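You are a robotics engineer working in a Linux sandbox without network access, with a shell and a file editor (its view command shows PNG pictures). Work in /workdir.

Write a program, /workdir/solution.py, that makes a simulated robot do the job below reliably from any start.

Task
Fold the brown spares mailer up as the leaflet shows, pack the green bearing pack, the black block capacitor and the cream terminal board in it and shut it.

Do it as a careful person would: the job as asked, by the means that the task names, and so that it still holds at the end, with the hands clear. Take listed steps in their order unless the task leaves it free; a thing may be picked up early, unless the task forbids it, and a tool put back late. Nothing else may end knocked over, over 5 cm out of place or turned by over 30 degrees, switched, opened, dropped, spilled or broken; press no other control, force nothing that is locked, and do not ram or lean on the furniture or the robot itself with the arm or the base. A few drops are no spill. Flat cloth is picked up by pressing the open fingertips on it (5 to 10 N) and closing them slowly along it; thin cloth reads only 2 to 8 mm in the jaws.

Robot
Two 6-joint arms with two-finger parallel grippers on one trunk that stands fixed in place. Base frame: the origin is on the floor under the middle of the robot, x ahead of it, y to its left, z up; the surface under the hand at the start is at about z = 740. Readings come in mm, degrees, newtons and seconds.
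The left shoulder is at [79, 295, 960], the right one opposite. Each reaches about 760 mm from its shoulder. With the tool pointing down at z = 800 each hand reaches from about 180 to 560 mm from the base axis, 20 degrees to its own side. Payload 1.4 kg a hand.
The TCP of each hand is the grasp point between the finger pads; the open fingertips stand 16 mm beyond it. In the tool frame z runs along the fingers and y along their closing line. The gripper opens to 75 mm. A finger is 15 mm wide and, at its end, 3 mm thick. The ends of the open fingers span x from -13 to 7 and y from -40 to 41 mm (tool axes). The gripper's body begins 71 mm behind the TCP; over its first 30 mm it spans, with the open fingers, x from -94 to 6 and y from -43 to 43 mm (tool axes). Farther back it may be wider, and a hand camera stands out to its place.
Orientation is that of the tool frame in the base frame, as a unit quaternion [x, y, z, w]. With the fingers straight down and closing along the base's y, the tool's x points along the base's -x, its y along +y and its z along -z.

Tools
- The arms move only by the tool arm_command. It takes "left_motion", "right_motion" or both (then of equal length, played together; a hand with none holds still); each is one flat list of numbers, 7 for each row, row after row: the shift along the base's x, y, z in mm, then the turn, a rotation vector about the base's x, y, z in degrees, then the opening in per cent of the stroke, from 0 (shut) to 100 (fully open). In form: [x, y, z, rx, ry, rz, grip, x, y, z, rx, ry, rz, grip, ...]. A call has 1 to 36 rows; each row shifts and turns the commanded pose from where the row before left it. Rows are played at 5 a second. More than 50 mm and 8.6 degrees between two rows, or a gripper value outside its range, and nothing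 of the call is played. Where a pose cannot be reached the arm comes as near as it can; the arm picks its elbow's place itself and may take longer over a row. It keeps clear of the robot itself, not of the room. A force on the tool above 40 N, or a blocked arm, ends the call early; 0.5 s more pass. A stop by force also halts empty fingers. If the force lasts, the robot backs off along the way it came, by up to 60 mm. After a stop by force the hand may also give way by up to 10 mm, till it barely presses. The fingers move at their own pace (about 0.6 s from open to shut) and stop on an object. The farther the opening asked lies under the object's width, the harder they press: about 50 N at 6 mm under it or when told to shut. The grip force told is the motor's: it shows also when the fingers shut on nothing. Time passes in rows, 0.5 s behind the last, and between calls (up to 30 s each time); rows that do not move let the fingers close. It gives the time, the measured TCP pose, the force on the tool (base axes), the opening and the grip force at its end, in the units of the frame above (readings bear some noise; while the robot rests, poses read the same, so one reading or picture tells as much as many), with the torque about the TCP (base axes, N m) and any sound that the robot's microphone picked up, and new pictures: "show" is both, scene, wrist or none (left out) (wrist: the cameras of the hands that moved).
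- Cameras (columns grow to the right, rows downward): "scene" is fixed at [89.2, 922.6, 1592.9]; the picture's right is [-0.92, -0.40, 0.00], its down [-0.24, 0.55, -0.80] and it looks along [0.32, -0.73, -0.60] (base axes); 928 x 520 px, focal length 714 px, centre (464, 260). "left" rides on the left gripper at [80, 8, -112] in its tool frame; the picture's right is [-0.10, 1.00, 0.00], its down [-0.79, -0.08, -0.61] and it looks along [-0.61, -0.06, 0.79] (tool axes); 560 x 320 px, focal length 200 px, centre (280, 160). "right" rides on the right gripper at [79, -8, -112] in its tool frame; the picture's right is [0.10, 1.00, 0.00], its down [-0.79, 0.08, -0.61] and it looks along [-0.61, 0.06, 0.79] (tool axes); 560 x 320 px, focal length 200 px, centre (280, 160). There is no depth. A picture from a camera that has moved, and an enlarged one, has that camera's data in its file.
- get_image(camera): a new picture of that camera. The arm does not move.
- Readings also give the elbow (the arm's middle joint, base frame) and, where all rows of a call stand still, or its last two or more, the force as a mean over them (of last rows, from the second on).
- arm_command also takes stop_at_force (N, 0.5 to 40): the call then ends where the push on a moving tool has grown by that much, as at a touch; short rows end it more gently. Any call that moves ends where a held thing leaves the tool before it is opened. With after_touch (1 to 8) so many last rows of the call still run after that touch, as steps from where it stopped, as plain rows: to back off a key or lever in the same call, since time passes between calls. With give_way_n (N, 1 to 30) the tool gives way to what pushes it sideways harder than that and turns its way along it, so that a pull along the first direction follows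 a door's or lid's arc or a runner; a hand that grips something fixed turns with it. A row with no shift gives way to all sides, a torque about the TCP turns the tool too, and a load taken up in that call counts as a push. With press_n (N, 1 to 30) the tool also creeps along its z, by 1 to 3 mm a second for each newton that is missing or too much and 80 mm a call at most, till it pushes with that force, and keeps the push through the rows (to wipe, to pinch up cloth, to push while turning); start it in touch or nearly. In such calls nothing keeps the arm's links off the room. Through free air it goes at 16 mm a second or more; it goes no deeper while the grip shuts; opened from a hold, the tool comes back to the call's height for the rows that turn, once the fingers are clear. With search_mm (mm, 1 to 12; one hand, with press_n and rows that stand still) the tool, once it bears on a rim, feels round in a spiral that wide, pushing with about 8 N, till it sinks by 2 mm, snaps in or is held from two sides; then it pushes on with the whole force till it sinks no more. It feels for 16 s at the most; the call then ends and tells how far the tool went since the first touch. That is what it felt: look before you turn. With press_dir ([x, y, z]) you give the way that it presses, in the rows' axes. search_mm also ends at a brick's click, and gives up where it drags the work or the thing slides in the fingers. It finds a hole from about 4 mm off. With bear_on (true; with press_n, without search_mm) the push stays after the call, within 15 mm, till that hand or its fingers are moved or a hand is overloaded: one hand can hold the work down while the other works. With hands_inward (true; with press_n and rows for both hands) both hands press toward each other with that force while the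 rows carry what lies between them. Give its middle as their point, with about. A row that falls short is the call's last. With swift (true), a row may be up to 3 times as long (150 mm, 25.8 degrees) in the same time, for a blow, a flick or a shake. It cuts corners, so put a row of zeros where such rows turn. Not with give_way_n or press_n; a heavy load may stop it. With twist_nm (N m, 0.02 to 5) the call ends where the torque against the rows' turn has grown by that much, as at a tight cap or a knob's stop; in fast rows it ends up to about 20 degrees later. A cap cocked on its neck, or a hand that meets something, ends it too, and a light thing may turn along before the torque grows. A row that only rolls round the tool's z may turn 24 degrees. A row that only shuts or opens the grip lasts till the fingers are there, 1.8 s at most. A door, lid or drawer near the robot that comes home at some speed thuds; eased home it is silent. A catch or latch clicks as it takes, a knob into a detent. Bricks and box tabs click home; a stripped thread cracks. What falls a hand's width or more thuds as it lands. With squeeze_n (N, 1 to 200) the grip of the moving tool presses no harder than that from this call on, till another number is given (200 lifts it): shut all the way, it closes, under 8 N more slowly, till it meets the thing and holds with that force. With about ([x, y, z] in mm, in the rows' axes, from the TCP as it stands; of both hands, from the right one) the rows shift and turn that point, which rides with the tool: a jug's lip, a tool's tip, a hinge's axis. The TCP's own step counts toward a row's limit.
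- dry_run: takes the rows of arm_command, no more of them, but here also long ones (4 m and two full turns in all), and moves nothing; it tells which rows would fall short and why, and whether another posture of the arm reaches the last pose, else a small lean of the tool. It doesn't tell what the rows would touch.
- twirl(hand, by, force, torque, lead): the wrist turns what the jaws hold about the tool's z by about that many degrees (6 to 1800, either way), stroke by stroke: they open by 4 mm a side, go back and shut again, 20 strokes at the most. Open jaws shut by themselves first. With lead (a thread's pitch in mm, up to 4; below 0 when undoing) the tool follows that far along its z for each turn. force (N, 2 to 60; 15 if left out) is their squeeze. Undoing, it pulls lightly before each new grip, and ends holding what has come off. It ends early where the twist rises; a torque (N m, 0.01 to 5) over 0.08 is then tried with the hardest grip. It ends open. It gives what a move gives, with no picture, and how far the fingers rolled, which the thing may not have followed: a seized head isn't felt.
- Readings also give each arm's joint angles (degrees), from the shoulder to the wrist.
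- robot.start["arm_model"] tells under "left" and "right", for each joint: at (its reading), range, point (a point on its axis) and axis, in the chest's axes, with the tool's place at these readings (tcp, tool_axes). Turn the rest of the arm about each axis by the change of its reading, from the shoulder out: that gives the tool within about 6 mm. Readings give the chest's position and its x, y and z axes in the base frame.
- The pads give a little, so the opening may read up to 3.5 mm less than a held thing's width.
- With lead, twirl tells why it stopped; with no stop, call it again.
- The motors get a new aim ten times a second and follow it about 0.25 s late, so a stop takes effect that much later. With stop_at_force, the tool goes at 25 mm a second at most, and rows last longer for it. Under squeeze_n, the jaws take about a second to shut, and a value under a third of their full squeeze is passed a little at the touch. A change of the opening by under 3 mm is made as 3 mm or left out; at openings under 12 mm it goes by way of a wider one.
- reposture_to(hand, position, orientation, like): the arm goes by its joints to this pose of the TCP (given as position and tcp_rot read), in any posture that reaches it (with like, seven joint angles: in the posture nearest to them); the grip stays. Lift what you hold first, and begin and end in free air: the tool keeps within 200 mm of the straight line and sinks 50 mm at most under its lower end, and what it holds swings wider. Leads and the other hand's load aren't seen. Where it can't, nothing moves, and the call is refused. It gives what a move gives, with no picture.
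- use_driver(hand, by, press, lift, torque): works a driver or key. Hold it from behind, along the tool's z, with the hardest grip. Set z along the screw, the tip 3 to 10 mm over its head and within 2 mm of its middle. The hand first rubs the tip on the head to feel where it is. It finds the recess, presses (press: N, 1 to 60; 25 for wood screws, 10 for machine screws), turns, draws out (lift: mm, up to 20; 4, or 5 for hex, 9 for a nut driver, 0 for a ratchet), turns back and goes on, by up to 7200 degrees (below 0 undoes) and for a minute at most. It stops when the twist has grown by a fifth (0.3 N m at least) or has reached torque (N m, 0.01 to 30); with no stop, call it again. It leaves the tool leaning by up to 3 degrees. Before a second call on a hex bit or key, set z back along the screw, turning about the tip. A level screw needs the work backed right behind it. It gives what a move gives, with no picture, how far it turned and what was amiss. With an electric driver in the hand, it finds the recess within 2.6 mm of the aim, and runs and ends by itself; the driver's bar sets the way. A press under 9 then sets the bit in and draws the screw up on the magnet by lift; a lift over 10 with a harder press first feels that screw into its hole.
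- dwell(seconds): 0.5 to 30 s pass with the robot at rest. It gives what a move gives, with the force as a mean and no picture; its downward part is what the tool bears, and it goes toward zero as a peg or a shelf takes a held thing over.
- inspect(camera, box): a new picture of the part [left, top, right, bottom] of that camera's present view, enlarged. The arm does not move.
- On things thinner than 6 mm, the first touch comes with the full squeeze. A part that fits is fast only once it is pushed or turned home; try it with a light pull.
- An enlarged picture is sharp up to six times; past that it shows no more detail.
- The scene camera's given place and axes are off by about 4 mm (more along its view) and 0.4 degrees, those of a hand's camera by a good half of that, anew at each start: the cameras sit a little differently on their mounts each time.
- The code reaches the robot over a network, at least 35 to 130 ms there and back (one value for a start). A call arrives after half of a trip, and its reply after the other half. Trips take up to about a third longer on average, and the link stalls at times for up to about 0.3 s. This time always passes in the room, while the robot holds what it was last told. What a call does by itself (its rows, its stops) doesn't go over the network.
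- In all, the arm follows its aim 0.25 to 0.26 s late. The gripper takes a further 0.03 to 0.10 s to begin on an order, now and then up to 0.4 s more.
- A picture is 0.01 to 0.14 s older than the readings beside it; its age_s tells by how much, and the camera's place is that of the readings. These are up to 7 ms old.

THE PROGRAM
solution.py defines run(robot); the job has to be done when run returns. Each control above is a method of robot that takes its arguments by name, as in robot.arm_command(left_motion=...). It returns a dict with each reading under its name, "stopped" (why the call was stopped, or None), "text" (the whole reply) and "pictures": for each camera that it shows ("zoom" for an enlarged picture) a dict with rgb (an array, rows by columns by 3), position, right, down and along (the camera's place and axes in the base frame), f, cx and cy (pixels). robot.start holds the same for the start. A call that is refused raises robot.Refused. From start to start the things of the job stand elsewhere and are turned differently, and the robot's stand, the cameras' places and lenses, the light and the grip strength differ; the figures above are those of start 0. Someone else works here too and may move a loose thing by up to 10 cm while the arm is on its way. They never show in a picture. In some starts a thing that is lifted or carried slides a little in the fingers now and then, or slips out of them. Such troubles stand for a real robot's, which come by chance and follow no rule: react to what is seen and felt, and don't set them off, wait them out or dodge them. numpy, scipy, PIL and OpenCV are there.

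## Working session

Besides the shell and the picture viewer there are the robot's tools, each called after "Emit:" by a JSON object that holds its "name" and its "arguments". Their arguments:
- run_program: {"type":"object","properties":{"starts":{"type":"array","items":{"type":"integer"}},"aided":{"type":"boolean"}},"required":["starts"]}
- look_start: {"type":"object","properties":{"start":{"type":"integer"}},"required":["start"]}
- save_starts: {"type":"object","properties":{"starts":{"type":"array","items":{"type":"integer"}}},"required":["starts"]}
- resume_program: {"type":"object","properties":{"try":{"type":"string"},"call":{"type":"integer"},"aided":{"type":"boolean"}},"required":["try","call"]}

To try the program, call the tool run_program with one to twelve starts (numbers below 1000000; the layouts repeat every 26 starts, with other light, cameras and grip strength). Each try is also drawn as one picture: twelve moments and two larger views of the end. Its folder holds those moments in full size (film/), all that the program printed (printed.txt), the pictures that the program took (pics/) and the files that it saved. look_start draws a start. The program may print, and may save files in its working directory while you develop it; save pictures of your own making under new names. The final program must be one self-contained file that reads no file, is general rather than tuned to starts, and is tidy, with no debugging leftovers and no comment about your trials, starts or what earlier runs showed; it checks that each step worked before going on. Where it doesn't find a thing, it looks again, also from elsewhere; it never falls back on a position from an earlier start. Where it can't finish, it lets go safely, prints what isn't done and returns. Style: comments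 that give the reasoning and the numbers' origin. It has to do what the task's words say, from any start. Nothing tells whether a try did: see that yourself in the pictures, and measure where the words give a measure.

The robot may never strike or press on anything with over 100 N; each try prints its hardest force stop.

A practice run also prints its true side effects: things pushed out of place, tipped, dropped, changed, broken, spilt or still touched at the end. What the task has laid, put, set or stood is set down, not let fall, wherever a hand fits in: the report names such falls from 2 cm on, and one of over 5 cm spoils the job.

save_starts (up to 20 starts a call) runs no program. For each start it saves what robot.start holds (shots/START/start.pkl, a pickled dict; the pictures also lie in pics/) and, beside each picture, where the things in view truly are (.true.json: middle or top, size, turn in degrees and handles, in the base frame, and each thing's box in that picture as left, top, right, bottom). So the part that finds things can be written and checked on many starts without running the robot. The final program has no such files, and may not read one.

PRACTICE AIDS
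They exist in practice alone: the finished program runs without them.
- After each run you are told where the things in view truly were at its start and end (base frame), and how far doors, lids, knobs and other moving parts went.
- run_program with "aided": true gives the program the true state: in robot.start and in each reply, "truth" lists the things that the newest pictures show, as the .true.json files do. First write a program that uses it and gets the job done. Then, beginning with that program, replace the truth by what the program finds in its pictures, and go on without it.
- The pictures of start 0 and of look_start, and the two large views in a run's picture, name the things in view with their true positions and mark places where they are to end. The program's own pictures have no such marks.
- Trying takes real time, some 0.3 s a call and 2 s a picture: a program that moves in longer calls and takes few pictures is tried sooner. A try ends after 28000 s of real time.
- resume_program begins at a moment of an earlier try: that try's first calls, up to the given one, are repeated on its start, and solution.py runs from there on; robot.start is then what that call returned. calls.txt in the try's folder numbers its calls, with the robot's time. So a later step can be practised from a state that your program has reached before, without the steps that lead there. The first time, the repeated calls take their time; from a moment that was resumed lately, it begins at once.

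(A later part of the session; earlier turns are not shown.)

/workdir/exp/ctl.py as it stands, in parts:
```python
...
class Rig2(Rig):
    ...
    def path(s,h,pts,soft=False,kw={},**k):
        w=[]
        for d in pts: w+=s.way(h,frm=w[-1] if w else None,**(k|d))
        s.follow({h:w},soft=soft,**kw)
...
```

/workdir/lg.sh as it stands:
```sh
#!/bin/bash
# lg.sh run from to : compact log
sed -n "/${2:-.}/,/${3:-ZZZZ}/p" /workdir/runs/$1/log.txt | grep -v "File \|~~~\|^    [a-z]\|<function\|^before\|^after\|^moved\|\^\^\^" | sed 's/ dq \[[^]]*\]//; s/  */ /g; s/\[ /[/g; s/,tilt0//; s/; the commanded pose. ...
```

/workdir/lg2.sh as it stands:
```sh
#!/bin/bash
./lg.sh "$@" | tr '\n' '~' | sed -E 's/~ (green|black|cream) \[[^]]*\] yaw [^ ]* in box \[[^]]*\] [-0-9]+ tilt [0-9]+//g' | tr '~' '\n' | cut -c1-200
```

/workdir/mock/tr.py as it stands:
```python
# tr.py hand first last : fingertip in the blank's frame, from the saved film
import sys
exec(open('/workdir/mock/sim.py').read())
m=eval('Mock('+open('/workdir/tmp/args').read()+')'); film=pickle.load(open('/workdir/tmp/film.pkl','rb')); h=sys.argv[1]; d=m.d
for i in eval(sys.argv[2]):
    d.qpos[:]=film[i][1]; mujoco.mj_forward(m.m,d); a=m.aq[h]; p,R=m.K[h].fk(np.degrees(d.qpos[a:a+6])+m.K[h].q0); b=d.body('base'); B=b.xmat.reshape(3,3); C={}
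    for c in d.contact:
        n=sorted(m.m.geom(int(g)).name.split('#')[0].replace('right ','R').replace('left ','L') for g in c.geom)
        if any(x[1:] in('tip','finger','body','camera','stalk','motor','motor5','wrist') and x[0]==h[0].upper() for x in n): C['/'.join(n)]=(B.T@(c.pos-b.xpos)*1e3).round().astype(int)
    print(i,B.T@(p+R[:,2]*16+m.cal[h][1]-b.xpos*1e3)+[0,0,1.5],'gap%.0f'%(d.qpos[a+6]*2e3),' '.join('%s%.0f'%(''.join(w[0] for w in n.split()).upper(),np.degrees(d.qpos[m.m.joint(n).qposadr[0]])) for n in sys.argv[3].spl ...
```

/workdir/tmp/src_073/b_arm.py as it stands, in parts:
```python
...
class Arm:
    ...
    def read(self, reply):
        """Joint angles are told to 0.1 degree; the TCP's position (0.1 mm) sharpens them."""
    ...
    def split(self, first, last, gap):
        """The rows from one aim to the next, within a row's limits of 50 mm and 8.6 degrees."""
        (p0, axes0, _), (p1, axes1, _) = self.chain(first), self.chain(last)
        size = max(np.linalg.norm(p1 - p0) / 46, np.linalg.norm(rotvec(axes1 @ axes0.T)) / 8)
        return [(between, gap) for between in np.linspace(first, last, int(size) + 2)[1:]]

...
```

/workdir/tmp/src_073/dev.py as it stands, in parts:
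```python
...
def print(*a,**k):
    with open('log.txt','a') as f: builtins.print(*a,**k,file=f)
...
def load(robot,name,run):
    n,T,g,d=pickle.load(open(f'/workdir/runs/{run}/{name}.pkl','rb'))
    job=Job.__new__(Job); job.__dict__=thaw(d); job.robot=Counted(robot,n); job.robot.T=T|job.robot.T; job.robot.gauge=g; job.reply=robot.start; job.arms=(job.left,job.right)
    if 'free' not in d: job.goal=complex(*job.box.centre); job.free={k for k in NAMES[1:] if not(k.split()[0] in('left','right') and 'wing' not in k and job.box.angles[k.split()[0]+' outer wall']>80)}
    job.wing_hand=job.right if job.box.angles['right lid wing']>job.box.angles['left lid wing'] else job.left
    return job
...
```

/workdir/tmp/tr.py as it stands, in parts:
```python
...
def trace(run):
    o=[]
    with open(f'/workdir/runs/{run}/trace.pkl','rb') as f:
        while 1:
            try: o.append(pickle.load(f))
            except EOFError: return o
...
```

```bash
cd /workdir; ./lg2.sh 073_start48 'CHECKPOINT prised' 'CHECKPOINT walls' | cut -c1-260; echo =====;  ./lg2.sh 073_start41 | grep -B6 -A4 "fell short" | cut -c1-260; echo =====;  ./lg2.sh 073_start44 | grep -B6 -A4 "TROUBLE" | cut -c1-260
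```

```text
CHECKPOINT prised call 91
lean 25 force 15.8 landed 5.8 0.6
slid 4 -2.6 1.0
gap 73.4 miss [4.1 2.1 4.2]
[rolled] c102 t240 box(391,-5,-89) RLW42  r tip [67.6 190.4 36.1] miss [10.7 -16.4 -13.5] F [2.1 -0.7 -16.7] gap 56.6
[look RLW] c107 t247 box(390,-5,-89) RLW18  share 0.99 (391,-5,-89) RLW17 FW15 BW-0 lid0 | d(1.4,-0.3,-0.1) 
CHECKPOINT wing call 107
felt 0.7
[under] c114 t259 box(390,-5,-89) RLW23  r tip [94.2 176.4 21.6] miss [-1.2 1.6 -0.4] F [-0.8 0.2 -0. ] gap 35.6
[wing held] c115 t261 box(390,-5,-89) RLW27  r tip [96.1 179.9 14. ] miss [-1.6 -1.7 0.8] F [-0.1 -0.3 0.4] gap 12.3
[lifted] c116 t265 box(390,-6,-90) BW59 lid-4 RLW40  r tip [94.6 109.4 115.2] miss [-0.3 -3.8 -1.7] F [2.3 -5. 2.1] gap 2.5
[look BW] c122 t273 box(390,-6,-90) BW24 lid1 RLW19  share 0.98 (391,-6,-90) BW25 FW15 lid0 | d(1.2,0.3,0.4) 
[flat] c129 t287 box(392,-4,-88) BW136 LBE-3 lid-13 RBE-3  r tip [67.2 29.9 36.1] miss [-1.3 -3. -1.3] F [-0. -7.9 -8.3] gap 0.0
 !! 131 the left forearm leant on something, up to 4 N
[look BW] c134 t303 box(392,-3,-88) LBE-1 RBE-6  share 0.96 (393,-4,-88) BW78 FW16 lid1 | d(1.2,-0.6,0.5) BW-59 lid+15 RBE+7
CHECKPOINT back call 134
[look ] c142 t316 box(410,-3,-88) BW79 lid-0 RBE1  share 0.97 (410,-2,-88) FW15 BW69 lid1 | d(0.5,0.5,0.3) BW-10
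 !! 143 right hand OOR: row 10 (row 10: the arm would meet the robot's body; short by 20.0 mm and 0.0 degrees)
TROUBLE Stopped('an arm fell short of its pose')
[look FW] c151 t328 box(410,-3,-88) BW70  share 0.98 (411,-3,-88) FW15 BW69 lid1 | d(0.9,-0.0,0.3) 
RETRY ['front wall']
CHECKPOINT retry151 call 151
 !! 152 right hand OOR: row 10 (row 10: the arm would meet the robot's body; short by 25.0 mm and 0.0 degrees)
TROUBLE Stopped('an arm fell short of its pose')
[look FW] c160 t345 box(410,-3,-88)   share 0.97 (410,-2,-88) FW15 BW69 lid1 | d(0.7,0.5,0.3) 
RETRY ['front wall']
CHECKPOINT retry160 call 160
 !! 163 stopped in row 3 (right hand): the force on the tool passed its limit at 40 N (the readings are from after the stop)
TROUBLE Stopped('stopped in row 3 (right hand): the force on the tool passed its limit at 40 N (the readings are from after the stop)
 !! 165 right hand OOR: row 4 (row 4: the arm would meet the robot's body; short by 4.0 mm and 0.0 degrees)
[look FW] c171 t366 box(417,-2,-87)   share 0.97 (418,-2,-87) FW15 BW69 lid1 | d(1.3,-0.0,0.5) 
RETRY ['front wall']
CHECKPOINT retry171 call 171
 !! 174 stopped in row 3 (right hand): the force on the tool passed its limit at 40 N (the readings are from after the stop)
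TROUBLE Stopped('stopped in row 3 (right hand): the force on the tool passed its limit at 40 N (the readings are from after the stop)
[look FW] c182 t388 box(424,-1,-86)   share 0.97 (424,-1,-86) FW15 BW69 lid1 | d(0.7,0.1,0.5) 
RETRY ['front wall']
CHECKPOINT retry182 call 182
felt 0.6
[under] c188 t403 box(424,-1,-86)   r tip [37.2 -111.6 6.9] miss [2.8 -0.4 -2.4] F [0.1 0.7 -1.3] gap 0.0
[upright] c189 t405 box(432,-5,-81) BW72 FW75  r tip [48.9 -59.9 49. ] miss [-8.9 -1.1 0. ] F [-2.9 7.8 -3.8] gap 0.0
[flat] c193 t409 box(432,-5,-81) FW141 LFE-13 RFE-13  r tip [41.7 -14.5 31.2] miss [-1.7 -3.7 -3.6] F [-0.6 3.7 -7.7] gap 0.0
[look FW] c198 t425 box(432,-5,-81) LFE-3 RFE-3  share 0.90 (433,-4,-80) FW88 BW71 lid1 | d(1.2,1.4,0.6) FW-54
CHECKPOINT walls call 198
=====
CHECKPOINT wing call 122
felt -0.0
[under] c127 t298 box(403,-3,-90) RLW24  r tip [93.3 177.1 22.6] miss [-0.4 0.9 -2.1] F [-0.4 -0.1 0.2] gap 35.7
[wing held] c128 t300 box(403,-3,-90) RLW28  r tip [98.5 179.3 15.4] miss [-4. -1.1 -0.5] F [-0.8 -0. 0.1] gap 12.0
[lifted] c129 t304 box(403,-3,-90) BW57 lid-4 RLW40  r tip [96.1 110.8 114.8] miss [-1.8 -5.3 -1.3] F [1.7 -4.9 1.9] gap 2.4
 !! 131 right hand OOR: row 1 (row 1: the arm can't take that pose from this posture; short by 0.0 mm and 3.0 degrees)
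TROUBLE Stopped('an arm fell short of its pose')
[look BW] c139 t316 box(404,-0,-85) BW23 lid-0 RLW19  share 0.91 (404,-0,-85) BW24 FW19 lid-0 | d(-0.1,0.2,-0.3) tuck-3
[flat] c144 t329 box(406,2,-83) BW137 LBE-4 lid-12 RBE-4  r tip [67.1 28.9 36.2] miss [-1.1 -2.2 -1.8] F [-0. -7.5 -8.2] gap 0.0
[look BW] c149 t345 box(406,2,-83) LBE-1 lid-0  share 0.90 (406,2,-83) BW78 FW18 lid1 | d(-0.2,0.0,-0.3) BW-59 RBE+6
CHECKPOINT back call 149
=====
[flat] c82 t209 box(411,8,-90) 
 push left (-137.3+80j) 5 0 -> 402 -20 -89
 flat 474 [406.1 -16. ] -89.92640936215051
[flat] c87 t219 box(405,-16,-90) 
 push right (137.3+80j) 5 0 -> 401 -1 -91
 !! 90 stopped in row 4 (right hand): the force on the tool passed its limit at 40 N (the readings are from after the stop)
TROUBLE Stopped('stopped in row 4 (right hand): the force on the tool passed its limit at 40 N (the readings are from after the stop)
 flat 470 [405.7 -14.7] -89.8799583389545
[flat] c98 t234 box(405,-15,-90) 
 push right (137.3+80j) 5 0 -> 403 -7 -90
 flat 469 [405.3 -14.7] -89.90061849038317
--
CHECKPOINT wing call 169
felt -0.1
[under] c175 t375 box(403,-8,-89) RLW24  r tip [94.9 178.1 22.3] miss [-1.9 -0.1 -1.9] F [-1.6 1. -0.6] gap 36.1
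[wing held] c176 t377 box(403,-8,-88) RLW29  r tip [98.8 181.7 15.8] miss [-4.3 -3.6 -0.9] F [-1.2 0.3 -0.3] gap 8.8
[lifted] c177 t381 box(403,-8,-88) BW57 lid-2 RLW40  r tip [98. 111.4 116.2] miss [-3.7 -5.9 -2.7] F [0.3 -3.7 0.9] gap 2.6
 !! 179 right hand OOR: row 1 (row 1: the arm can't take that pose from this posture; short by 0.0 mm and 3.0 degrees)
TROUBLE Stopped('an arm fell short of its pose')
[look BW] c187 t394 box(406,-5,-85) BW23 lid0 RLW19  share 0.89 (408,-4,-85) BW23 FW20 lid1 | d(2.2,0.5,-0.1) tuck-3 RFE+3 LFE+3
[flat] c195 t409 box(408,-3,-83) BW136 LBE-3 lid-11 RBE-3  r tip [66.8 29.7 35.7] miss [-0.8 -3. -1.3] F [0.5 -7.7 -7.4] gap 0.0
[look BW] c200 t424 box(408,-3,-83) LBE-1  share 0.83 (409,-2,-83) BW78 FW18 lid1 | d(1.7,0.5,0.0) BW-59 lid+12 RBE+6 LFE+3
CHECKPOINT back call 200
```

```bash
cd /workdir; cat tmp/tr.py; grep -A3 -m1 "right \[" runs/073_start48/log.txt | cut -c1-300;  grep -m1 "left \[" runs/073_start48/log.txt | cut -c1-300; python3 tmp/tr.py 073_start48 143 143 | cut -c1-400; python3 tmp/tr.py 073_start48 161 165| cut -c1-400; python3 tmp/tr.py 073_start48 172 175| cut -c1-400; python3 tmp/tr.py 073_start48 183 188| cut -c1-400; python3 tmp/tr.py 073_start48 123 131| cut -c1-400
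```

```text
import pickle,sys,numpy as np
np.set_printoptions(precision=1,suppress=True,linewidth=200)
def trace(run):
    o=[]
    with open(f'/workdir/runs/{run}/trace.pkl','rb') as f:
        while 1:
            try: o.append(pickle.load(f))
            except EOFError: return o
if __name__=='__main__':
    a,b=int(sys.argv[2]),int(sys.argv[3])
    for n,k,kw,r in trace(sys.argv[1]):
        if a<=n<=b:
            for h in('left','right'):
                if h+'_motion' in kw: print(n,h[0],len(kw[h+'_motion'])//7,'p',np.array(r[h+'_position']),'F',np.array(r[h+'_wrist_force']),'q',np.delete(r[h+'_joint angles'],2),'gap',r[h+'_finger_gap'],(r['stopped'] or '')[:50])
   right [1.4 1.5 2.6 1.6 0.9 0.7 1.2 1.  1.5 1.4 1. ] [ 0.7 -0.3 -0.5  3.8  1.   0.8] [27.5 -3.1 -3.3] [-0.4 -0.6] [ 0.7 -1.4  2.6 -0.2 -0.1 -0.1]
   moved 0.0889620327020395 222
gauge [10.8 -1.9] -0.13325141811949948
[calibrated] c17 t62 box(370,152,-94,tilt0) 
   left [1.  1.  3.4 0.8 1.9 1.8 1.1 1.5 2.2 1.9 1.9 1.8 1.8] [-0.6  0.4 -0.3  0.7 -1.6 -3.8] [13.5 -3.6 -1.4] [ 0.2 -1. ] [ 1.9  0.4  0.9 -0.   0.1  0. ]
143 l 18 p [406.6  32.6 811.8] F [0.5 0.1 2.5] q [ 33.4  29.  112.4  10.   67.9 -47.8] gap 0.0 
143 r 18 p [259.4 -36.8 807.4] F [-0.3  0.2  2.3] q [ 65.6  15.6 136.1   3.3 107.4 -33.1] gap 0.0 
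161 l 18 p [406.7  31.8 757.8] F [-1.6  1.1 16.1] q [ 33.7  37.  114.8  -0.4  68.5 -48.3] gap 0.0 
161 r 18 p [261.6 -38.9 764.5] F [ 0.5 -0.2  2.4] q [ 65.1  24.3 138.8  -8.8 107.6 -33.4] gap 0.0 
162 r 1 p [262.  -35.2 769.7] F [ 1.2  0.3 -4.6] q [ 65.6  23.5 138.6  -8.6 108.  -33.5] gap 0.0 
163 r 3 p [264.4 -35.1 764.7] F [ 1.   1.1 -0.2] q [ 65.6  25.  138.6 -10.4 108.9 -33.5] gap 0.0 stopped in row 3 (right hand): the force on the to
164 l 9 p [406.   71.4 912.2] F [-0.7 -0.7 -2.9] q [ 28.7  13.1 109.8  27.6  66.5 -53. ] gap 15.1 
165 r 9 p [257.2 -34.7 786.1] F [ 1.4  1.8 -3.1] q [ 66.9  19.7 139.3  -6.1 109.4 -32.2] gap 15.1 
172 l 18 p [414.6  32.7 757.8] F [-0.9  1.1 14.9] q [ 33.   37.9 113.3  -0.1  68.4 -47.6] gap 0.0 
172 r 18 p [267.8 -36.1 766.5] F [0.2 1.3 2.8] q [ 64.1  24.3 138.2  -9.  106.6 -34.8] gap 0.0 
173 r 1 p [271.4 -35.9 769. ] F [ 1.1  5.9 -4.4] q [ 63.8  24.  138.4  -9.7 107.  -35.4] gap 0.0 
174 r 3 p [274.5 -35.8 765.4] F [0.4 0.  0.3] q [ 63.8  25.2 138.4 -11.3 107.9 -35.9] gap 0.0 stopped in row 3 (right hand): the force on the to
175 l 9 p [411.7  72.1 912.1] F [-0.7 -0.6 -2.8] q [ 28.2  13.9 108.8  27.5  66.4 -52.1] gap 15.1 
183 l 18 p [419.5  34.3 757.8] F [ 1.1  0.4 15.7] q [ 32.6  38.2 112.7  -0.1  68.7 -47.1] gap 0.0 
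183 r 18 p [277.7 -36.6 770.6] F [-0.3  0.3  3. ] q [ 62.6  23.8 138.3  -9.8 105.9 -38.4] gap 0.0 
184 r 4 p [276.1 -37.6 762.4] F [-1.2 -1.5  9.8] q [ 62.6  25.5 138.6 -11.4 105.7 -38.4] gap 0.0 
185 r 2 p [277.8 -37.2 766.6] F [ 2.   3.6 -4.3] q [ 62.5  24.6 138.5 -10.8 106.  -38.6] gap 0.0 
186 r 1 p [278.8 -40.9 764.8] F [-0.4  0.7  3.4] q [ 61.8  24.7 138.9 -11.1 105.5 -38.6] gap 0.0 
187 r 1 p [279.9 -37.9 765. ] F [-2.2 -4.8  3.8] q [ 61.9  24.9 138.4 -11.3 105.3 -38.6] gap 0.0 
188 r 1 p [289.4 -35.5 767.6] F [-3.3 -4.5  2.6] q [ 60.6  25.2 137.3 -11.2 104.9 -39.7] gap 0.0 
123 l 17 p [355.5   3.5 756.6] F [-1.9 -0.5 14.6] q [ 59.7  40.4 119.3  -9.9 119.8 -36.9] gap 0.0 
123 r 17 p [ 507.2 -181.5  758.4] F [ 0.  -0.7  2.6] q [-4.2 63.3 82.8 19.  26.9  7.5] gap 0.0 
124 r 1 p [ 505.6 -183.9  758.2] F [-0.1  0.2  1.7] q [-4.6 63.3 83.1 19.1 26.5  7.7] gap 0.0 
125 r 1 p [ 505.4 -183.6  761.8] F [-3.9  1.7  2.3] q [-4.7 63.3 82.7 20.  25.9  7.8] gap 0.0 
126 r 18 p [406. -84. 794.] F [ 7.9 -2.9  1. ] q [  9.4  47.4 111.8  -4.6  25.8  21.7] gap 0.0 
127 r 1 p [403.6 -83.7 791.8] F [ 8.6 -3.   2.5] q [  9.5  47.4 112.5  -5.1  26.2  22. ] gap 0.0 
128 r 1 p [402.9 -83.7 790.8] F [ 7.6 -1.5  4.7] q [  9.6  47.5 112.6  -5.   26.5  22.2] gap 0.0 
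129 r 1 p [401.6 -83.7 789.2] F [ 9.4 -1.5  6.1] q [  9.6  47.5 112.7  -5.   26.8  22.2] gap 0.0 
131 l 32 p [ 294.1  221.6 1047.9] F [-1.6 -0.5 -3.1] q [ 15.9 -11.1  98.6  75.9  77.  -37. ] gap 74.8 
131 r 32 p [ 294.9 -219.1 1046.4] F [2.6 0.5 2.6] q [ 16.4 -10.7  98.5  75.8  77.1 -37. ] gap 75.0 
```

View /workdir/runs/073_start48/film.png

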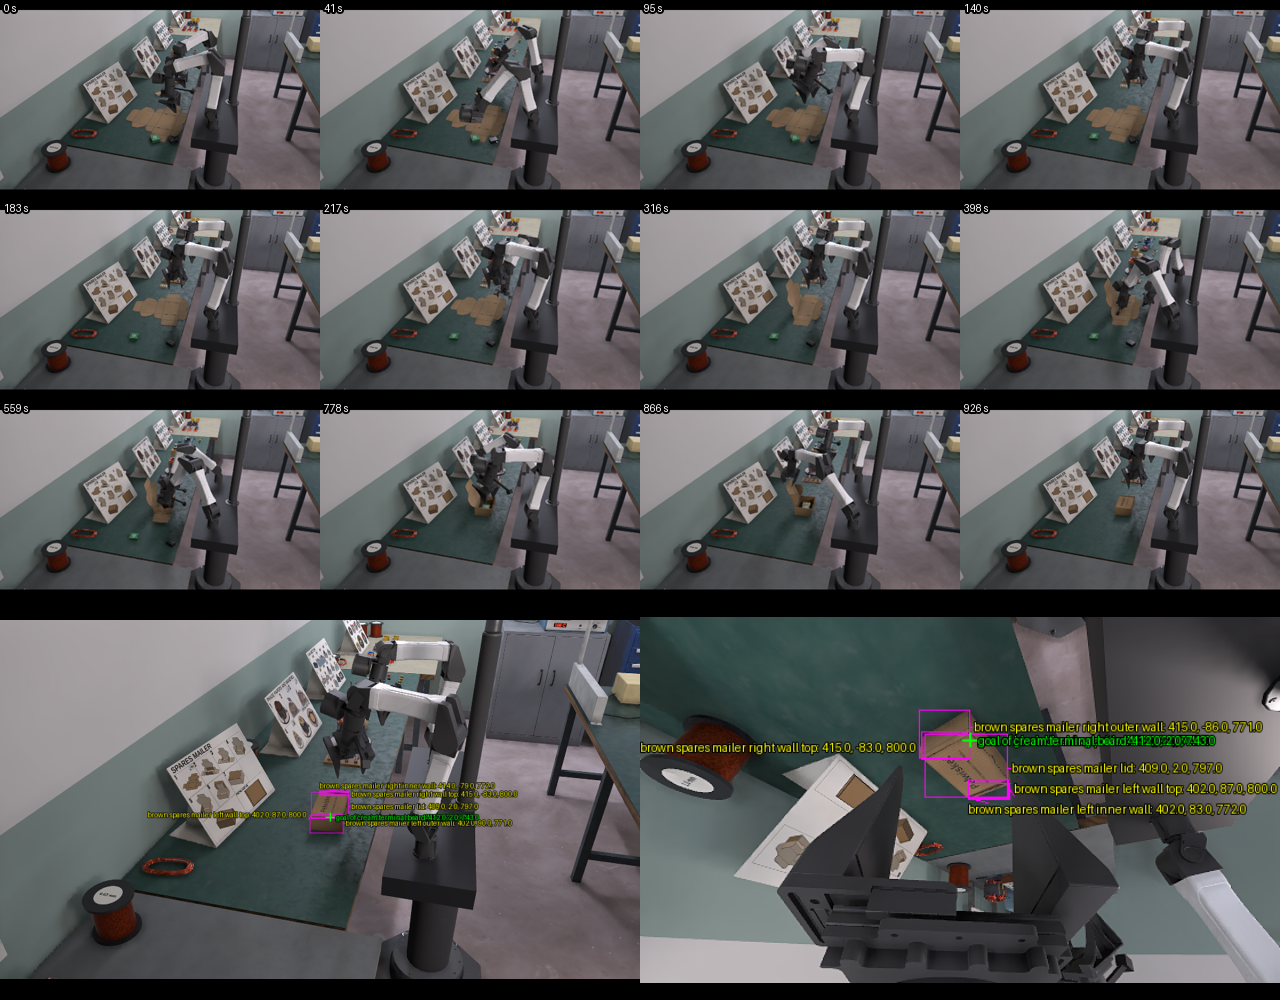

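```bash
cd /workdir; cat > tmp/g1.py <<'EOF'
import glob,re,numpy as np
np.set_printoptions(precision=1,suppress=True,linewidth=200)
R=[]
for r in sorted(glob.glob('runs/06[26]_*')+glob.glob('runs/073_*')):
    t=open(r+'/log.txt').read()
    g=re.search(r'gauge \[(.*?)\]',t)
    v={}
    for h in('left','right'):
        m=re.findall(r'^   '+h+r' \[.*?\] \[(.*?)\] \[(.*?)\] \[(.*?)\]',t,re.M)[-1]
        v[h]=[np.array(x.split(),float) for x in m]
    g=np.array(g[1].split(),float)
    R.append([*g,v['left'][1][0],v['right'][1][0],v['left'][1][1],v['right'][1][1]])
R=np.array(R); print(len(R)); print('gauge sd',R[:,:2].std(0),R[:,:2].mean(0),R[:,0].min(),R[:,0].max())
m=R[:,2:4].mean(1); print('mean shift',m.mean(),m.std(),'resid',(m-R[:,0]).mean(),(m-R[:,0]).std(),np.polyfit(m,R[:,0],1)); print(np.c_[R[:,0],R[:,2:4]].T)
EOF
python3 tmp/g1.py; grep -h "leant" runs/073_*/log.txt runs/066_*/log.txt; ./lg.sh 073_start28 | grep -B7 -A3 "TROUBLE" | cut -c1-200 | head -90
```

```text
36
gauge sd [4.8 5.4] [-0.4  1.3] -10.3 10.8
mean shift 3.413888888888889 9.884855216659522 resid 3.822222222222222 8.00952943239458 [ 0.3 -1.4]
[[ -2.6   3.9  -3.8  -0.2  -1.5   0.1   3.1  -0.3 -10.3  -6.   -2.7  -1.2  -8.6  -4.3   2.6   2.6   0.    6.6   4.   -0.6  -0.8   7.2   4.6  -0.4  -9.7  -7.    0.2  -6.2   1.1  -5.1   2.4   3.
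    4.1   4.7  -4.4  10.8]
 [ 17.9   8.5  12.4  -6.3 -23.5   3.    6.4  34.8 -10.7  -1.3  12.8  12.  -11.2  -0.8   4.4  -3.3  -0.4   3.6  -5.4  13.5   7.9   7.7  14.1  33.8 -15.7  12.3   2.6  -5.6   3.3  12.1  17.    8.
   19.2  -1.3 -25.4  13.5]
 [ -1.8  18.    6.    4.5   7.7  -3.5  18.9  -3.  -14.7  -8.   22.3  -3.4 -10.6 -11.9   3.9 -13.1   1.6   0.8  10.2  -3.4  -0.4  10.3   8.6  -2.9 -29.3  -5.4  -4.7 -11.1   1.5  18.3  -0.8  15.4
   16.1   8.1   4.2  27.5]]
  !! 180 the right forearm leant on something, up to 7 N
  !! 207 the right forearm leant on something, up to 4 N
  !! 158 the left forearm leant on something, up to 6 N
  !! 187 the left forearm leant on something, up to 4 N
  !! 125 the right forearm leant on something, up to 5 N
  !! 113 the right forearm leant on something, up to 6 N
  !! 126 the right forearm leant on something, up to 8 N
  !! 176 the left forearm leant on something, up to 9 N
  !! 131 the left forearm leant on something, up to 4 N
  !! 136 the right forearm leant on something, up to 10 N
  !! 121 the right forearm leant on something, up to 10 N
  !! 137 the right forearm leant on something, up to 5 N
  !! 142 the right forearm leant on something, up to 5 N
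  !! 133 the left forearm leant on something, up to 5 N
  !! 116 the right forearm leant on something, up to 4 N
  !! 119 the right forearm leant on something, up to 7 N
  !! 154 the right forearm leant on something, up to 4 N
  !! 216 the right forearm leant on something, up to 4 N
  !! 177 the right forearm leant on something, up to 5 N
  !! 145 the right forearm leant on something, up to 4 N
 err [2.8 -0.6] 1.0
 gains [0, 0, 308] best 5
 spot cream terminal board 1.64 [409. -281.] 57
 err [0.8 -0.6] -1.0
 grip miss [1.6 1.1 0.6] lean 10
 opening 55.1 56.0
 !! 40 stopped in row 6 (right hand): the held thing left the tool
TROUBLE Dropped('a part slipped from the fingers')
 spot cream terminal board 1.57 [406. -276.] 63
 err [-0.2 -0.6] 0.0
 gains [0, 0, 351] best 5
--
 green [381.2 350.6 749. ] yaw -82.0 in box [-181.9 444.2 9. ] -68 tilt 0
 cream [351.2 -360.4 751. ] yaw -101.0 in box [-39. -252.9 11. ] -87 tilt 0
 push right (137.3-80j) 15 0 -> 353 -29 -41
 flat 526 [352.1 -37. ] -44.591579688380925
[flat] c71 t183 box(351,-36,-45) 
 push right (-125.8+182j) 35 70 -> 386 -55 -79
 !! 73 stopped in row 9 (right hand): the force on the tool passed its limit at 40 N (the readings are from after the stop)
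TROUBLE Stopped('stopped in row 9 (right hand): the force on the tool passed its limit at 40 N (the readings are from after the stop)
 flat 527 [353.5 -38.2] -45.57792467364359
[flat] c81 t201 box(353,-37,-46) 
 push right (-125.8+182j) 35 70 -> 387 -56 -80
 !! 83 stopped in row 10 (right hand): the force on the tool passed its limit at 40 N (the readings are from after the stop)
TROUBLE Stopped('stopped in row 10 (right hand): the force on the tool passed its limit at 40 N (the readings are from after the stop)
 flat 534 [355.9 -43.9] -48.141217366133446
[flat] c91 t218 box(355,-43,-48) 
 push right (-125.8+182j) 35 70 -> 389 -63 -82
 !! 93 stopped in row 10 (right hand): the force on the tool passed its limit at 40 N (the readings are from after the stop)
TROUBLE Stopped('stopped in row 10 (right hand): the force on the tool passed its limit at 40 N (the readings are from after the stop)
 flat 532 [358.6 -46.5] -50.44297974976182
[flat] c101 t235 box(358,-46,-50) 
 push right (-125.8+182j) 35 70 -> 390 -67 -84
 !! 104 stopped in row 10 (right hand): the force on the tool passed its limit at 40 N (the readings are from after the stop)
TROUBLE Stopped('stopped in row 10 (right hand): the force on the tool passed its limit at 40 N (the readings are from after the stop)
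 flat 538 [360.8 -53.1] -53.23664921398774
[flat] c112 t252 box(360,-52,-53) 
 push right (-125.8+182j) 35 0 -> 384 -67 -77
 flat 583 [375.9 -84. ] -73.01949249850927
[flat] c119 t270 box(375,-83,-73) 
 push right (137.3-80j) 5 0 -> 383 -20 -86
 flat 611 [376.5 -27.3] -85.91957078995662
[flat] c125 t282 box(375,-27,-86) 
 push right (137.3-80j) 5 0 -> 383 -4 -91
 !! 128 stopped in row 4 (right hand): the force on the tool passed its limit at 40 N (the readings are from after the stop)
TROUBLE Stopped('stopped in row 4 (right hand): the force on the tool passed its limit at 40 N (the readings are from after the stop)
 flat 606 [376. -24.3] -86.73220011186328
[flat] c136 t296 box(375,-24,-87) 
== set_out done, cpu 83
```

```bash
cd /workdir; for f in runs/073_*/log.txt runs/066_*/log.txt; do grep -H -B3 -A1 "leant" $f | grep -E "leant|\[" | sed 's#runs/##; s#/log.txt##' | cut -c1-75 | tr '\n' '|'; echo; done | grep . | cut -c1-420
```

```text
073_start26-[flat] c178 t372 box(389,-15,-88,tilt0) BW136 LBE-2 lid-17 RBE-|073_start26-      l tip [69.9 30.5 36.5] miss [-3.9 -3.7 -1.7] F [-1.6 -7.9|073_start26:  !! 180 the right forearm leant on something, up to 7 N|073_start26-[look BW] c183 t388 box(389,-15,-88,tilt0) BW138 LBE-6 lid-7 RB|
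073_start28-[flat] c205 t420 box(380,-29,-89,tilt0) BW134 lid-15|073_start28-      l tip [69.1 30.3 36.5] miss [-3.2 -3.2 -1.3] F [-1.3 -7.3|073_start28:  !! 207 the right forearm leant on something, up to 4 N|073_start28-[look BW] c210 t436 box(380,-29,-89,tilt0) LBE-2 lid-4 RBE-2|
073_start30-[flat] c156 t344 box(380,6,-88,tilt0) BW135 lid-13|073_start30-      r tip [67.7 28.3 36.1] miss [-1.7 -1.6 -1.8] F [-0.3 -7. |073_start30:  !! 158 the left forearm leant on something, up to 6 N|073_start30-[look BW] c161 t360 box(379,6,-88,tilt0) RBE-2|
073_start32-[flat] c185 t403 box(377,-6,-90,tilt0) BW136 LBE-2 lid-13 RBE-2|073_start32-      r tip [68.4 28.1 36.9] miss [-2.5 -1.3 -2.3] F [-1.3 -6.7|073_start32:  !! 187 the left forearm leant on something, up to 4 N|073_start32-[look BW] c190 t419 box(377,-6,-90,tilt0) LBE-3 lid-0 RBE1|
073_start33-[flat] c123 t294 box(380,-5,-90,tilt0) BW135 LBE-2 lid-14 RBE-2|073_start33-      l tip [67.2 27.5 37.2] miss [-1.3 -0.5 -2. ] F [-0.6 -6.4|073_start33:  !! 125 the right forearm leant on something, up to 5 N|073_start33-[look BW] c128 t310 box(380,-5,-90,tilt0) |
073_start34-[flat] c111 t278 box(415,-19,-89,tilt0) BW135 lid-16|073_start34-      l tip [69.  30.6 33.8] miss [-3.  -3.9  0.7] F [-0.5 -8. |073_start34:  !! 113 the right forearm leant on something, up to 6 N|073_start34-[look BW] c116 t294 box(415,-19,-89,tilt0) LBE-3 lid-17|
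073_start37-[flat] c124 t292 box(423,-1,-92,tilt0) BW136 LBE-2 lid-16 RBE-2|073_start37-      l tip [68.3 30.8 35.9] miss [-2.3 -4.1 -1.6] F [-0.3 -8.4|073_start37:  !! 126 the right forearm leant on something, up to 8 N|073_start37-[look BW] c129 t308 box(422,-1,-92,tilt0) BW138 LBE-6 lid-18 RB|
073_start38-[flat] c174 t395 box(427,0,-87,tilt0) BW138 lid-16 RBE-6|073_start38-      r tip [66.4 27.5 37.4] miss [-0.4 -0.9 -3. ] F [-0.1 -7.5|073_start38:  !! 176 the left forearm leant on something, up to 9 N|073_start38-[look BW] c179 t411 box(427,0,-87,tilt0) BW140 LBE-3 lid-18 RBE|
073_start48-[flat] c129 t287 box(392,-4,-88,tilt0) BW136 LBE-3 lid-13 RBE-3|073_start48-      r tip [67.2 29.9 36.1] miss [-1.3 -3.  -1.3] F [-0.  -7.9|073_start48:  !! 131 the left forearm leant on something, up to 4 N|073_start48-[look BW] c134 t303 box(392,-3,-88,tilt0) LBE-1 RBE-6|
066_start10-[flat] c134 t315 box(391,-12,-90,tilt0) BW135 lid-14|066_start10-      l tip [68.7 31.1 34.7] miss [-2.7 -4.4 -0.3] F [-0.6 -7.7|066_start10:  !! 136 the right forearm leant on something, up to 10 N|066_start10-[look BW] c139 t331 box(391,-12,-89,tilt0) LBE-2 lid-0 RBE-2|
066_start14-[flat] c119 t276 box(395,-10,-90,tilt0) BW136 LBE-2 lid-14 RBE-|066_start14-      l tip [69.7 30.  36.5] miss [-3.8 -3.  -1.6] F [-1.8 -7.6|066_start14:  !! 121 the right forearm leant on something, up to 10 N|066_start14-[look BW] c124 t292 box(394,-10,-89,tilt0) BW137 LBE-5 lid-16|
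066_start16-[flat] c135 t303 box(395,8,-93,tilt0) BW136 LBE-2 lid-12 RBE-2|066_start16-      l tip [67.6 28.8 36.7] miss [-1.6 -2.1 -2.3] F [-0.4 -7.2|066_start16:  !! 137 the right forearm leant on something, up to 5 N|066_start16-[look BW] c140 t318 box(395,8,-92,tilt0) |
066_start19-[flat] c140 t313 box(364,7,-87,tilt0) BW136 LBE-2 lid-12 RBE-2|066_start19-      l tip [68.2 30.6 34.6] miss [-2.2 -3.9 -0.3] F [-1.2 -7.3|066_start19:  !! 142 the right forearm leant on something, up to 5 N|066_start19-[look BW] c145 t328 box(364,7,-87,tilt0) LBE1 lid-0 RBE-4|
066_start20-[flat] c131 t302 box(366,18,-91,tilt0) BW135 lid-14|066_start20-      r tip [68.7 29.7 34.1] miss [-2.7 -3.   0.3] F [-1.2 -6.6|066_start20:  !! 133 the left forearm leant on something, up to 5 N|066_start20-[look BW] c136 t318 box(366,18,-91,tilt0) lid-0 RBE-2|
066_start21-      l tip [ 93.8 109.1 114.3] miss [ 0.5 -3.6 -0.8] F [ 3.  -|066_start21-[look BW] c109 t260 box(402,9,-86,tilt0) BW26 LLW19 lid-0|066_start21:  !! 116 the right forearm leant on something, up to 4 N|066_start21-[flat] c117 t276 box(403,8,-87,tilt0) BW135 lid-16|066_start21-      l tip [68.3 29.9 34.9] miss [-2.3 -2.9  0.1] F [-0.5 -7.7|066_start21:  !! 119 the right forearm leant on something, up to 7
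066_start23-[flat] c152 t352 box(377,-11,-89,tilt0) BW136 LBE-2 lid-14 RBE-|066_start23-      l tip [66.3 27.7 36.6] miss [-0.3 -1.  -2.2] F [-0.2 -6.6|066_start23:  !! 154 the right forearm leant on something, up to 4 N|066_start23-[look BW] c157 t368 box(377,-11,-89,tilt0) BW137 LBE1 lid-16 RB|
066_start24-[flat] c214 t483 box(393,-1,-91,tilt0) BW136 LBE-2 lid-13 RBE-2|066_start24-      l tip [68.2 29.7 36.1] miss [-2.2 -2.9 -1.5] F [-0.6 -7.7|066_start24:  !! 216 the right forearm leant on something, up to 4 N|066_start24-[look BW] c219 t498 box(392,-1,-91,tilt0) LBE-3|
066_start25-[flat] c175 t380 box(394,1,-91,tilt0) BW135 lid-12|066_start25-      l tip [66.9 27.7 37.1] miss [-0.9 -0.9 -2.6] F [-0.3 -6.5|066_start25:  !! 177 the right forearm leant on something, up to 5 N|066_start25-[look BW] c180 t396 box(394,1,-91,tilt0) RBE-2|
066_start3-[flat] c143 t352 box(373,-6,-90,tilt0) BW134 lid-11|066_start3-      l tip [67.2 29.3 33.9] miss [-1.2 -2.6  0.4] F [-0.6 -5.8 |066_start3:  !! 145 the right forearm leant on something, up to 4 N|066_start3-[look BW] c148 t367 box(373,-6,-90,tilt0) |
```

```bash
cd /workdir; grep -H "leant" runs/05*/log.txt runs/062*/log.txt | sed 's#runs/##; s#/log.txt##' | awk '{print $1,$3,$5,$12}' | tr '\n' ';'; ls runs/073_start38 | grep -v -E "pkl|jpg"; grep -n "leant" -r runs/073_start38/*.txt runs/056_start15/*.txt | cut -c1-300; python3 - <<'EOF'
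import sys; sys.path.insert(0,'/workdir/tmp')
from tr import trace
for n,k,kw,r in trace('073_start38'):
    if n in(175,176): print(n,k,r['text'][:1500]); print()
EOF
```

```text
055_start3: 224 right 8;056_start0: 151 left 5;056_start1: 158 right 8;056_start11: 123 right 8;056_start12: 181 left 4;056_start12: 204 right 11;056_start12: 205 right 14;056_start12: 206 right 15;056_start12: 207 right 14;056_start15: 153 right 6;056_start18: 172 right 7;056_start18: 177 right 5;056_start22: 132 left 4;056_start5: 132 left 5;056_start5: 137 left 10;056_start8: 214 right 5;056_start8: 215 right 5;056_start8: 218 right 10;062_start1: 153 left 4;062_start1: 340 left 5;062_start1: 341 left 5;062_start1: 343 left 4;062_start1: 344 left 5;062_start1: 345 left 5;062_start1: 346 left 4;062_start11: 147 right 9;062_start12: 175 left 7;062_start15: 189 right 4;062_start2: 155 left 5;062_start2: 354 left 6;062_start2: 355 left 4;062_start2: 359 left 4;062_start2: 360 left 4;062_start2: 361 left 4;062_start2: 385 left 5;062_start2: 386 left 4;062_start2: 387 left 4;062_start2: 388 left 5;062_start2: 389 left 5;062_start2: 390 left 4;062_start2: 416 left 5;062_start2: 417 left 4;062_start2: 418 left 5;062_start2: 419 left 5;062_start2: 420 left 5;062_start2: 421 left 4;062_start2: 445 left 5;062_start2: 446 left 5;062_start2: 447 left 5;062_start2: 448 left 5;062_start2: 449 left 6;062_start2: 450 left 4;062_start4: 169 left 6;062_start6: 138 right 5;062_start7: 116 right 4;062_start7: 143 right 12;062_start7: 144 right 9;062_start7: 281 left 5;062_start7: 284 left 6;062_start7: 285 left 4;062_start7: 286 left 4;062_start8: 200 right 8;062_start8: 386 left 5;062_start8: 387 left 4;062_start8: 390 left 5;062_start8: 391 left 5;062_start8: 394 left 5;062_start8: 395 left 5;062_start8: 418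 left 6;062_start8: 419 left 6;062_start8: 420 left 7;062_start8: 421 left 6;062_start8: 424 left 6;062_start8: 425 left 6;calls.txt
film
film.png
log.txt
pics
printed.txt
solution.py
runs/073_start38/log.txt:106:  !! 176 the left forearm leant on something, up to 9 N
runs/056_start15/log.txt:90:  !! 153 the right forearm leant on something, up to 6 N
175 dwell t: 403.6
left_position: [394.1, -10.1, 760.5]
left_tcp_rot: [0.675, 0.639, 0.198, 0.311]
left_wrist_force: [0.5, 0.1, 13.4]
left_mean force: [-0.42, -0.06, 13.3]
left_torque: [0.09, 0.03, 0.01]
left_finger_gap: 0.0
left_grip_force: 37.0
left_joint angles: [56.1, 43.4, 0.0, 114.3, -12.8, 117.3, -45.9]
left_elbow: [172.0, 133.0, 1151.8]
right_position: [439.9, -80.4, 782.8]
right_tcp_rot: [-0.004, 0.854, 0.519, 0.019]
right_wrist_force: [9.5, -1.1, 5.2]
right_mean force: [9.77, -1.39, 5.4]
right_torque: [0.25, 0.02, 0.0]
right_finger_gap: 0.0
right_grip_force: 37.2
right_joint angles: [9.7, 53.2, 0.0, 98.9, 7.0, 29.5, 21.4]
right_elbow: [288.0, -260.9, 1118.0]
chest position: [-0.1, 0.1, 959.9]
chest axes: [[1.0, 0.0, 0.0002], [0.0, 1.0, 0.0], [-0.0002, 0.0, 1.0]]

176 arm_command t: 410.7
left_position: [297.1, 220.0, 1050.9]
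left_tcp_rot: [0.45, 0.874, -0.082, 0.165]
left_wrist_force: [-1.7, 0.7, -3.8]
left_mean force: [-1.42, -0.45, -3.31]
left_torque: [0.07, -0.12, -0.04]
left_finger_gap: 75.1
left_grip_force: 0.1
left_joint angles: [16.0, -10.7, 0.0, 97.6, 75.9, 77.1, -36.5]
left_elbow: [32.0, 307.9, 1218.9]
right_position: [295.1, -220.5, 1047.7]
right_tcp_rot: [-0.454, 0.873, 0.087, 0.157]
right_wrist_force: [3.6, 1.0, 3.8]
right_mean force: [3.47, -0.04, 3.13]
right_torque: [0.1, -0.01, 0.0]
right_finger_gap: 75.1
right_grip_force: 0.0
right_joint angles: [15.8, -10.3, 0.0, 97.9, 76.4, 76.7, -37.2]
right_elbow: [34.1, -307.0, 1220.2]
left joints allow a turn about the tool's z of: [80.0, -170.0]
right joints allow a turn about the tool's z of: [170.0, -80.0]
the left forearm leant on something, up to 9 N
chest position: [0.1, 0.1, 959.9]
chest axes: [[1.0, 0.0, 0.0], [0.0, 1.0, 0.0], [0.0, 0.0, 1.0]]
```

```bash
cd /workdir; cat > tmp/g2.py <<'EOF'
import glob,re,numpy as np,sys
sys.path.insert(0,'tmp'); from tr import trace
for r in sorted(glob.glob('runs/066_*')+glob.glob('runs/073_*')):
    t=open(r+'/log.txt').read()
    m=re.findall(r'^   right \[.*?\] \[(.*?)\] \[(.*?)\] \[(.*?)\]',t,re.M)[-1]; sh=float(m[1].split()[0])
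    s=t[t.index('CHECKPOINT back'):]
    u=re.search(r'\[under\] c(\d+) t\d+ box\((\d+),(-?\d+),(-?\d+)',s); n=int(u[1])
    T={k:v for k,_,_,v in trace(r[5:])}
    e=min(T[k]['right_position'][0] for k in range(n-3,n))
    up=re.search(r'\[upright\] c(\d+) t\d+ box\((\d+)',s)
    print(r[5:],'shift',sh,'box',u[2],u[4],'->',up[2],'entry x',e,'diff',round(int(u[2])-e))
EOF
python3 tmp/g2.py; python3 tmp/tr.py 073_start41 127 131; python3 tmp/tr.py 073_start44 177 179;  python3 tmp/tr.py 073_start48 116 118; python3 - <<'EOF'
import pickle
s=pickle.load(open('/workdir/shots/0/start.pkl','rb')); print(s['arm_model']['right']['range'])
EOF
```

```text
066_start10 shift -10.6 box 409 -91 -> 409 entry x 290.0 diff 119
066_start13 shift -11.9 box 409 -88 -> 409 entry x 292.2 diff 117
066_start14 shift 3.9 box 410 -91 -> 410 entry x 271.6 diff 138
066_start16 shift -13.1 box 411 -94 -> 411 entry x 284.6 diff 126
066_start17 shift 1.6 box 408 -91 -> 412 entry x 280.6 diff 127
066_start19 shift 0.8 box 409 -90 -> 409 entry x 274.0 diff 135
066_start20 shift 10.2 box 409 -91 -> 413 entry x 261.0 diff 148
066_start21 shift -3.4 box 403 -87 -> 405 entry x 279.2 diff 124
066_start23 shift -0.4 box 408 -95 -> 408 entry x 277.1 diff 131
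066_start24 shift 10.3 box 413 -90 -> 413 entry x 269.9 diff 143
066_start25 shift 8.6 box 408 -94 -> 414 entry x 268.9 diff 139
066_start3 shift -2.9 box 411 -94 -> 415 entry x 281.3 diff 130
073_start26 shift -29.3 box 408 -87 -> 408 entry x 297.6 diff 110
073_start27 shift -5.4 box 410 -91 -> 416 entry x 286.8 diff 123
073_start28 shift -4.7 box 409 -93 -> 409 entry x 278.2 diff 131
073_start30 shift -11.1 box 409 -91 -> 413 entry x 292.1 diff 117
073_start32 shift 1.5 box 409 -90 -> 409 entry x 280.0 diff 129
073_start33 shift 18.3 box 409 -91 -> 414 entry x 266.5 diff 142
073_start34 shift -0.8 box 415 -89 -> 419 entry x 285.9 diff 129
073_start37 shift 15.4 box 422 -92 -> 423 entry x 282.0 diff 140
073_start38 shift 16.1 box 427 -87 -> 427 entry x 291.8 diff 135
073_start41 shift 8.1 box 406 -83 -> 406 entry x 277.3 diff 129
073_start44 shift 4.2 box 408 -83 -> 408 entry x 285.1 diff 123
073_start48 shift 27.5 box 424 -86 -> 432 entry x 277.8 diff 146
127 r 4 p [ 567.9 -100.5  773.5] F [-8.3 -2.2  4.2] q [ 7.6 59.4 83.5 -3.1 46.7 31. ] gap 35.7 
128 r 5 p [ 571.  -108.3  766.3] F [-10.   -1.1   5.5] q [ 6.8 60.4 83.1 -3.4 47.1 30.6] gap 12.0 
129 r 17 p [ 495.2 -103.2  858.7] F [3.4 0.3 1. ] q [ 11.2  42.  135.3 -83.1  55.   22.2] gap 2.4 
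130 r 6 p [ 544.3 -106.5  823.4] F [-6.1 -0.9  3.8] q [  8.3  45.1 112.9 -41.8  50.3  27.3] gap 2.4 
131 r 6 p [ 544.5 -106.2  823.7] F [ 0.2  0.3 -0.4] q [  8.3  45.  112.8 -41.7  50.4  27.2] gap 30.6 
177 r 17 p [ 504.8 -122.8  863.7] F [ 3.7 -0.4  1.7] q [  7.   42.9 133.1 -83.1  49.5  23.9] gap 2.6 
178 r 6 p [ 556.2 -122.4  827.6] F [-5.  -0.7  2.4] q [  5.5  46.4 109.1 -38.6  46.2  26.6] gap 2.6 
179 r 6 p [ 556.7 -123.2  827.8] F [ 0.6  0.4 -0.7] q [  5.4  46.3 108.8 -38.   46.2  26.4] gap 29.6 
116 r 17 p [ 467.1 -108.5  872.4] F [ 7.4  0.8 -9.1] q [ 10.3  37.3 141.9 -85.4  51.9  22.8] gap 2.5 
117 r 6 p [ 520.  -110.3  832.5] F [-5.4 -0.7  2.9] q [  7.6  42.  120.  -48.   47.8  28.9] gap 2.5 
118 r 6 p [ 490.8 -150.1  853.7] F [ 4.5  0.6 -4.7] q [  2.1  33.3 128.9 -46.2  43.4  26.5] gap 29.4 
[[-148.0, 173.0], [-88.0, 118.0], [0.0, 0.0], [2.0, 175.0], [-88.0, 88.0], [2.0, 178.0], [-118.0, 118.0]]
```

```bash
cd /workdir; python3 - <<'EOF'
import sys; sys.path.insert(0,'/workdir/tmp')
from tr import trace
import numpy as np
np.set_printoptions(precision=1,suppress=True,linewidth=200)
for n,k,kw,r in trace('073_start41'):
    if n in(130,131,132):
        print(n,k,{a:b for a,b in kw.items() if 'motion' not in a},r['stopped'],[l for l in r['text'].split('\n') if 'row' in l or l.startswith('t:')])
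        for h in ('left','right'):
            if h+'_motion' in kw: print(h,np.reshape(kw[h+'_motion'],(-1,7)))
EOF
grep -h -c "can't take that pose" runs/06[26]_*/log.txt runs/073_*/log.txt | tr '\n' ' '
```

```text
130 arm_command {} None ['t: 305.9']
right [[ 19.4  -5.2  13.3   1.    4.   -0.3   0. ]
 [ 12.2  -2.6  -5.2  -0.2   4.3  -0.8   0. ]
 [  3.5  -1.  -27.4  -0.4   6.9   0.    0. ]
 [  8.6  -0.2  -5.8   0.1   4.3   0.    0. ]
 [  7.3  -0.1  -7.2   0.1   4.3   0.    0. ]
 [  7.3  -0.2  -7.2   0.1   4.3   0.    0. ]]
131 arm_command {'squeeze_n': 200} None ['t: 307.3', "right hand out of reach, approached as far as the arm can: row 1 (row 1: the arm can't take that pose from this posture; short by 0.0 mm and 3.0 degrees)"]
right [[  0.    0.    0.    0.    0.    0.   40. ]
 [  0.    0.    0.    0.    0.    0.   40. ]
 [  0.    0.    0.    0.    0.    0.   40. ]
 [-10.9 -14.   22.1  -0.6  -2.5   0.5  40. ]
 [-10.9 -13.3   6.2  -0.   -0.   -0.   40. ]
 [-10.9 -13.3   6.2  -0.    0.   -0.   40. ]]
132 arm_command {'squeeze_n': 200} None ['t: 310.1']
left [[ 25.4 -20.7  18.7  -4.   -5.7  -0.5   0. ]
 [ 24.3 -19.8  22.5  -4.   -5.7  -0.4   0. ]
 [  0.    0.    0.    0.    0.    0.   20. ]
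 [  0.    0.    0.    0.    0.    0.   20. ]
 [ -2.6  13.6  35.9  -0.1  -0.3   0.8  20. ]
 [ -9.1   5.4  19.9  -1.    0.9  -0.6  20. ]
 [ -6.4   8.6  20.4  -0.    0.   -0.   20. ]
 [  7.5  -6.   36.6  -1.1  -1.2   0.   20. ]
 [ -0.7   1.   28.5  -0.   -0.   -0.   20. ]
 [ -0.7   1.1  28.5  -0.   -0.   -0.   20. ]]
0 0 0 1 1 0 0 1 0 0 1 0 0 0 0 0 0 0 0 0 0 0 0 0 0 0 0 0 0 0 0 0 0 1 1 0 
```

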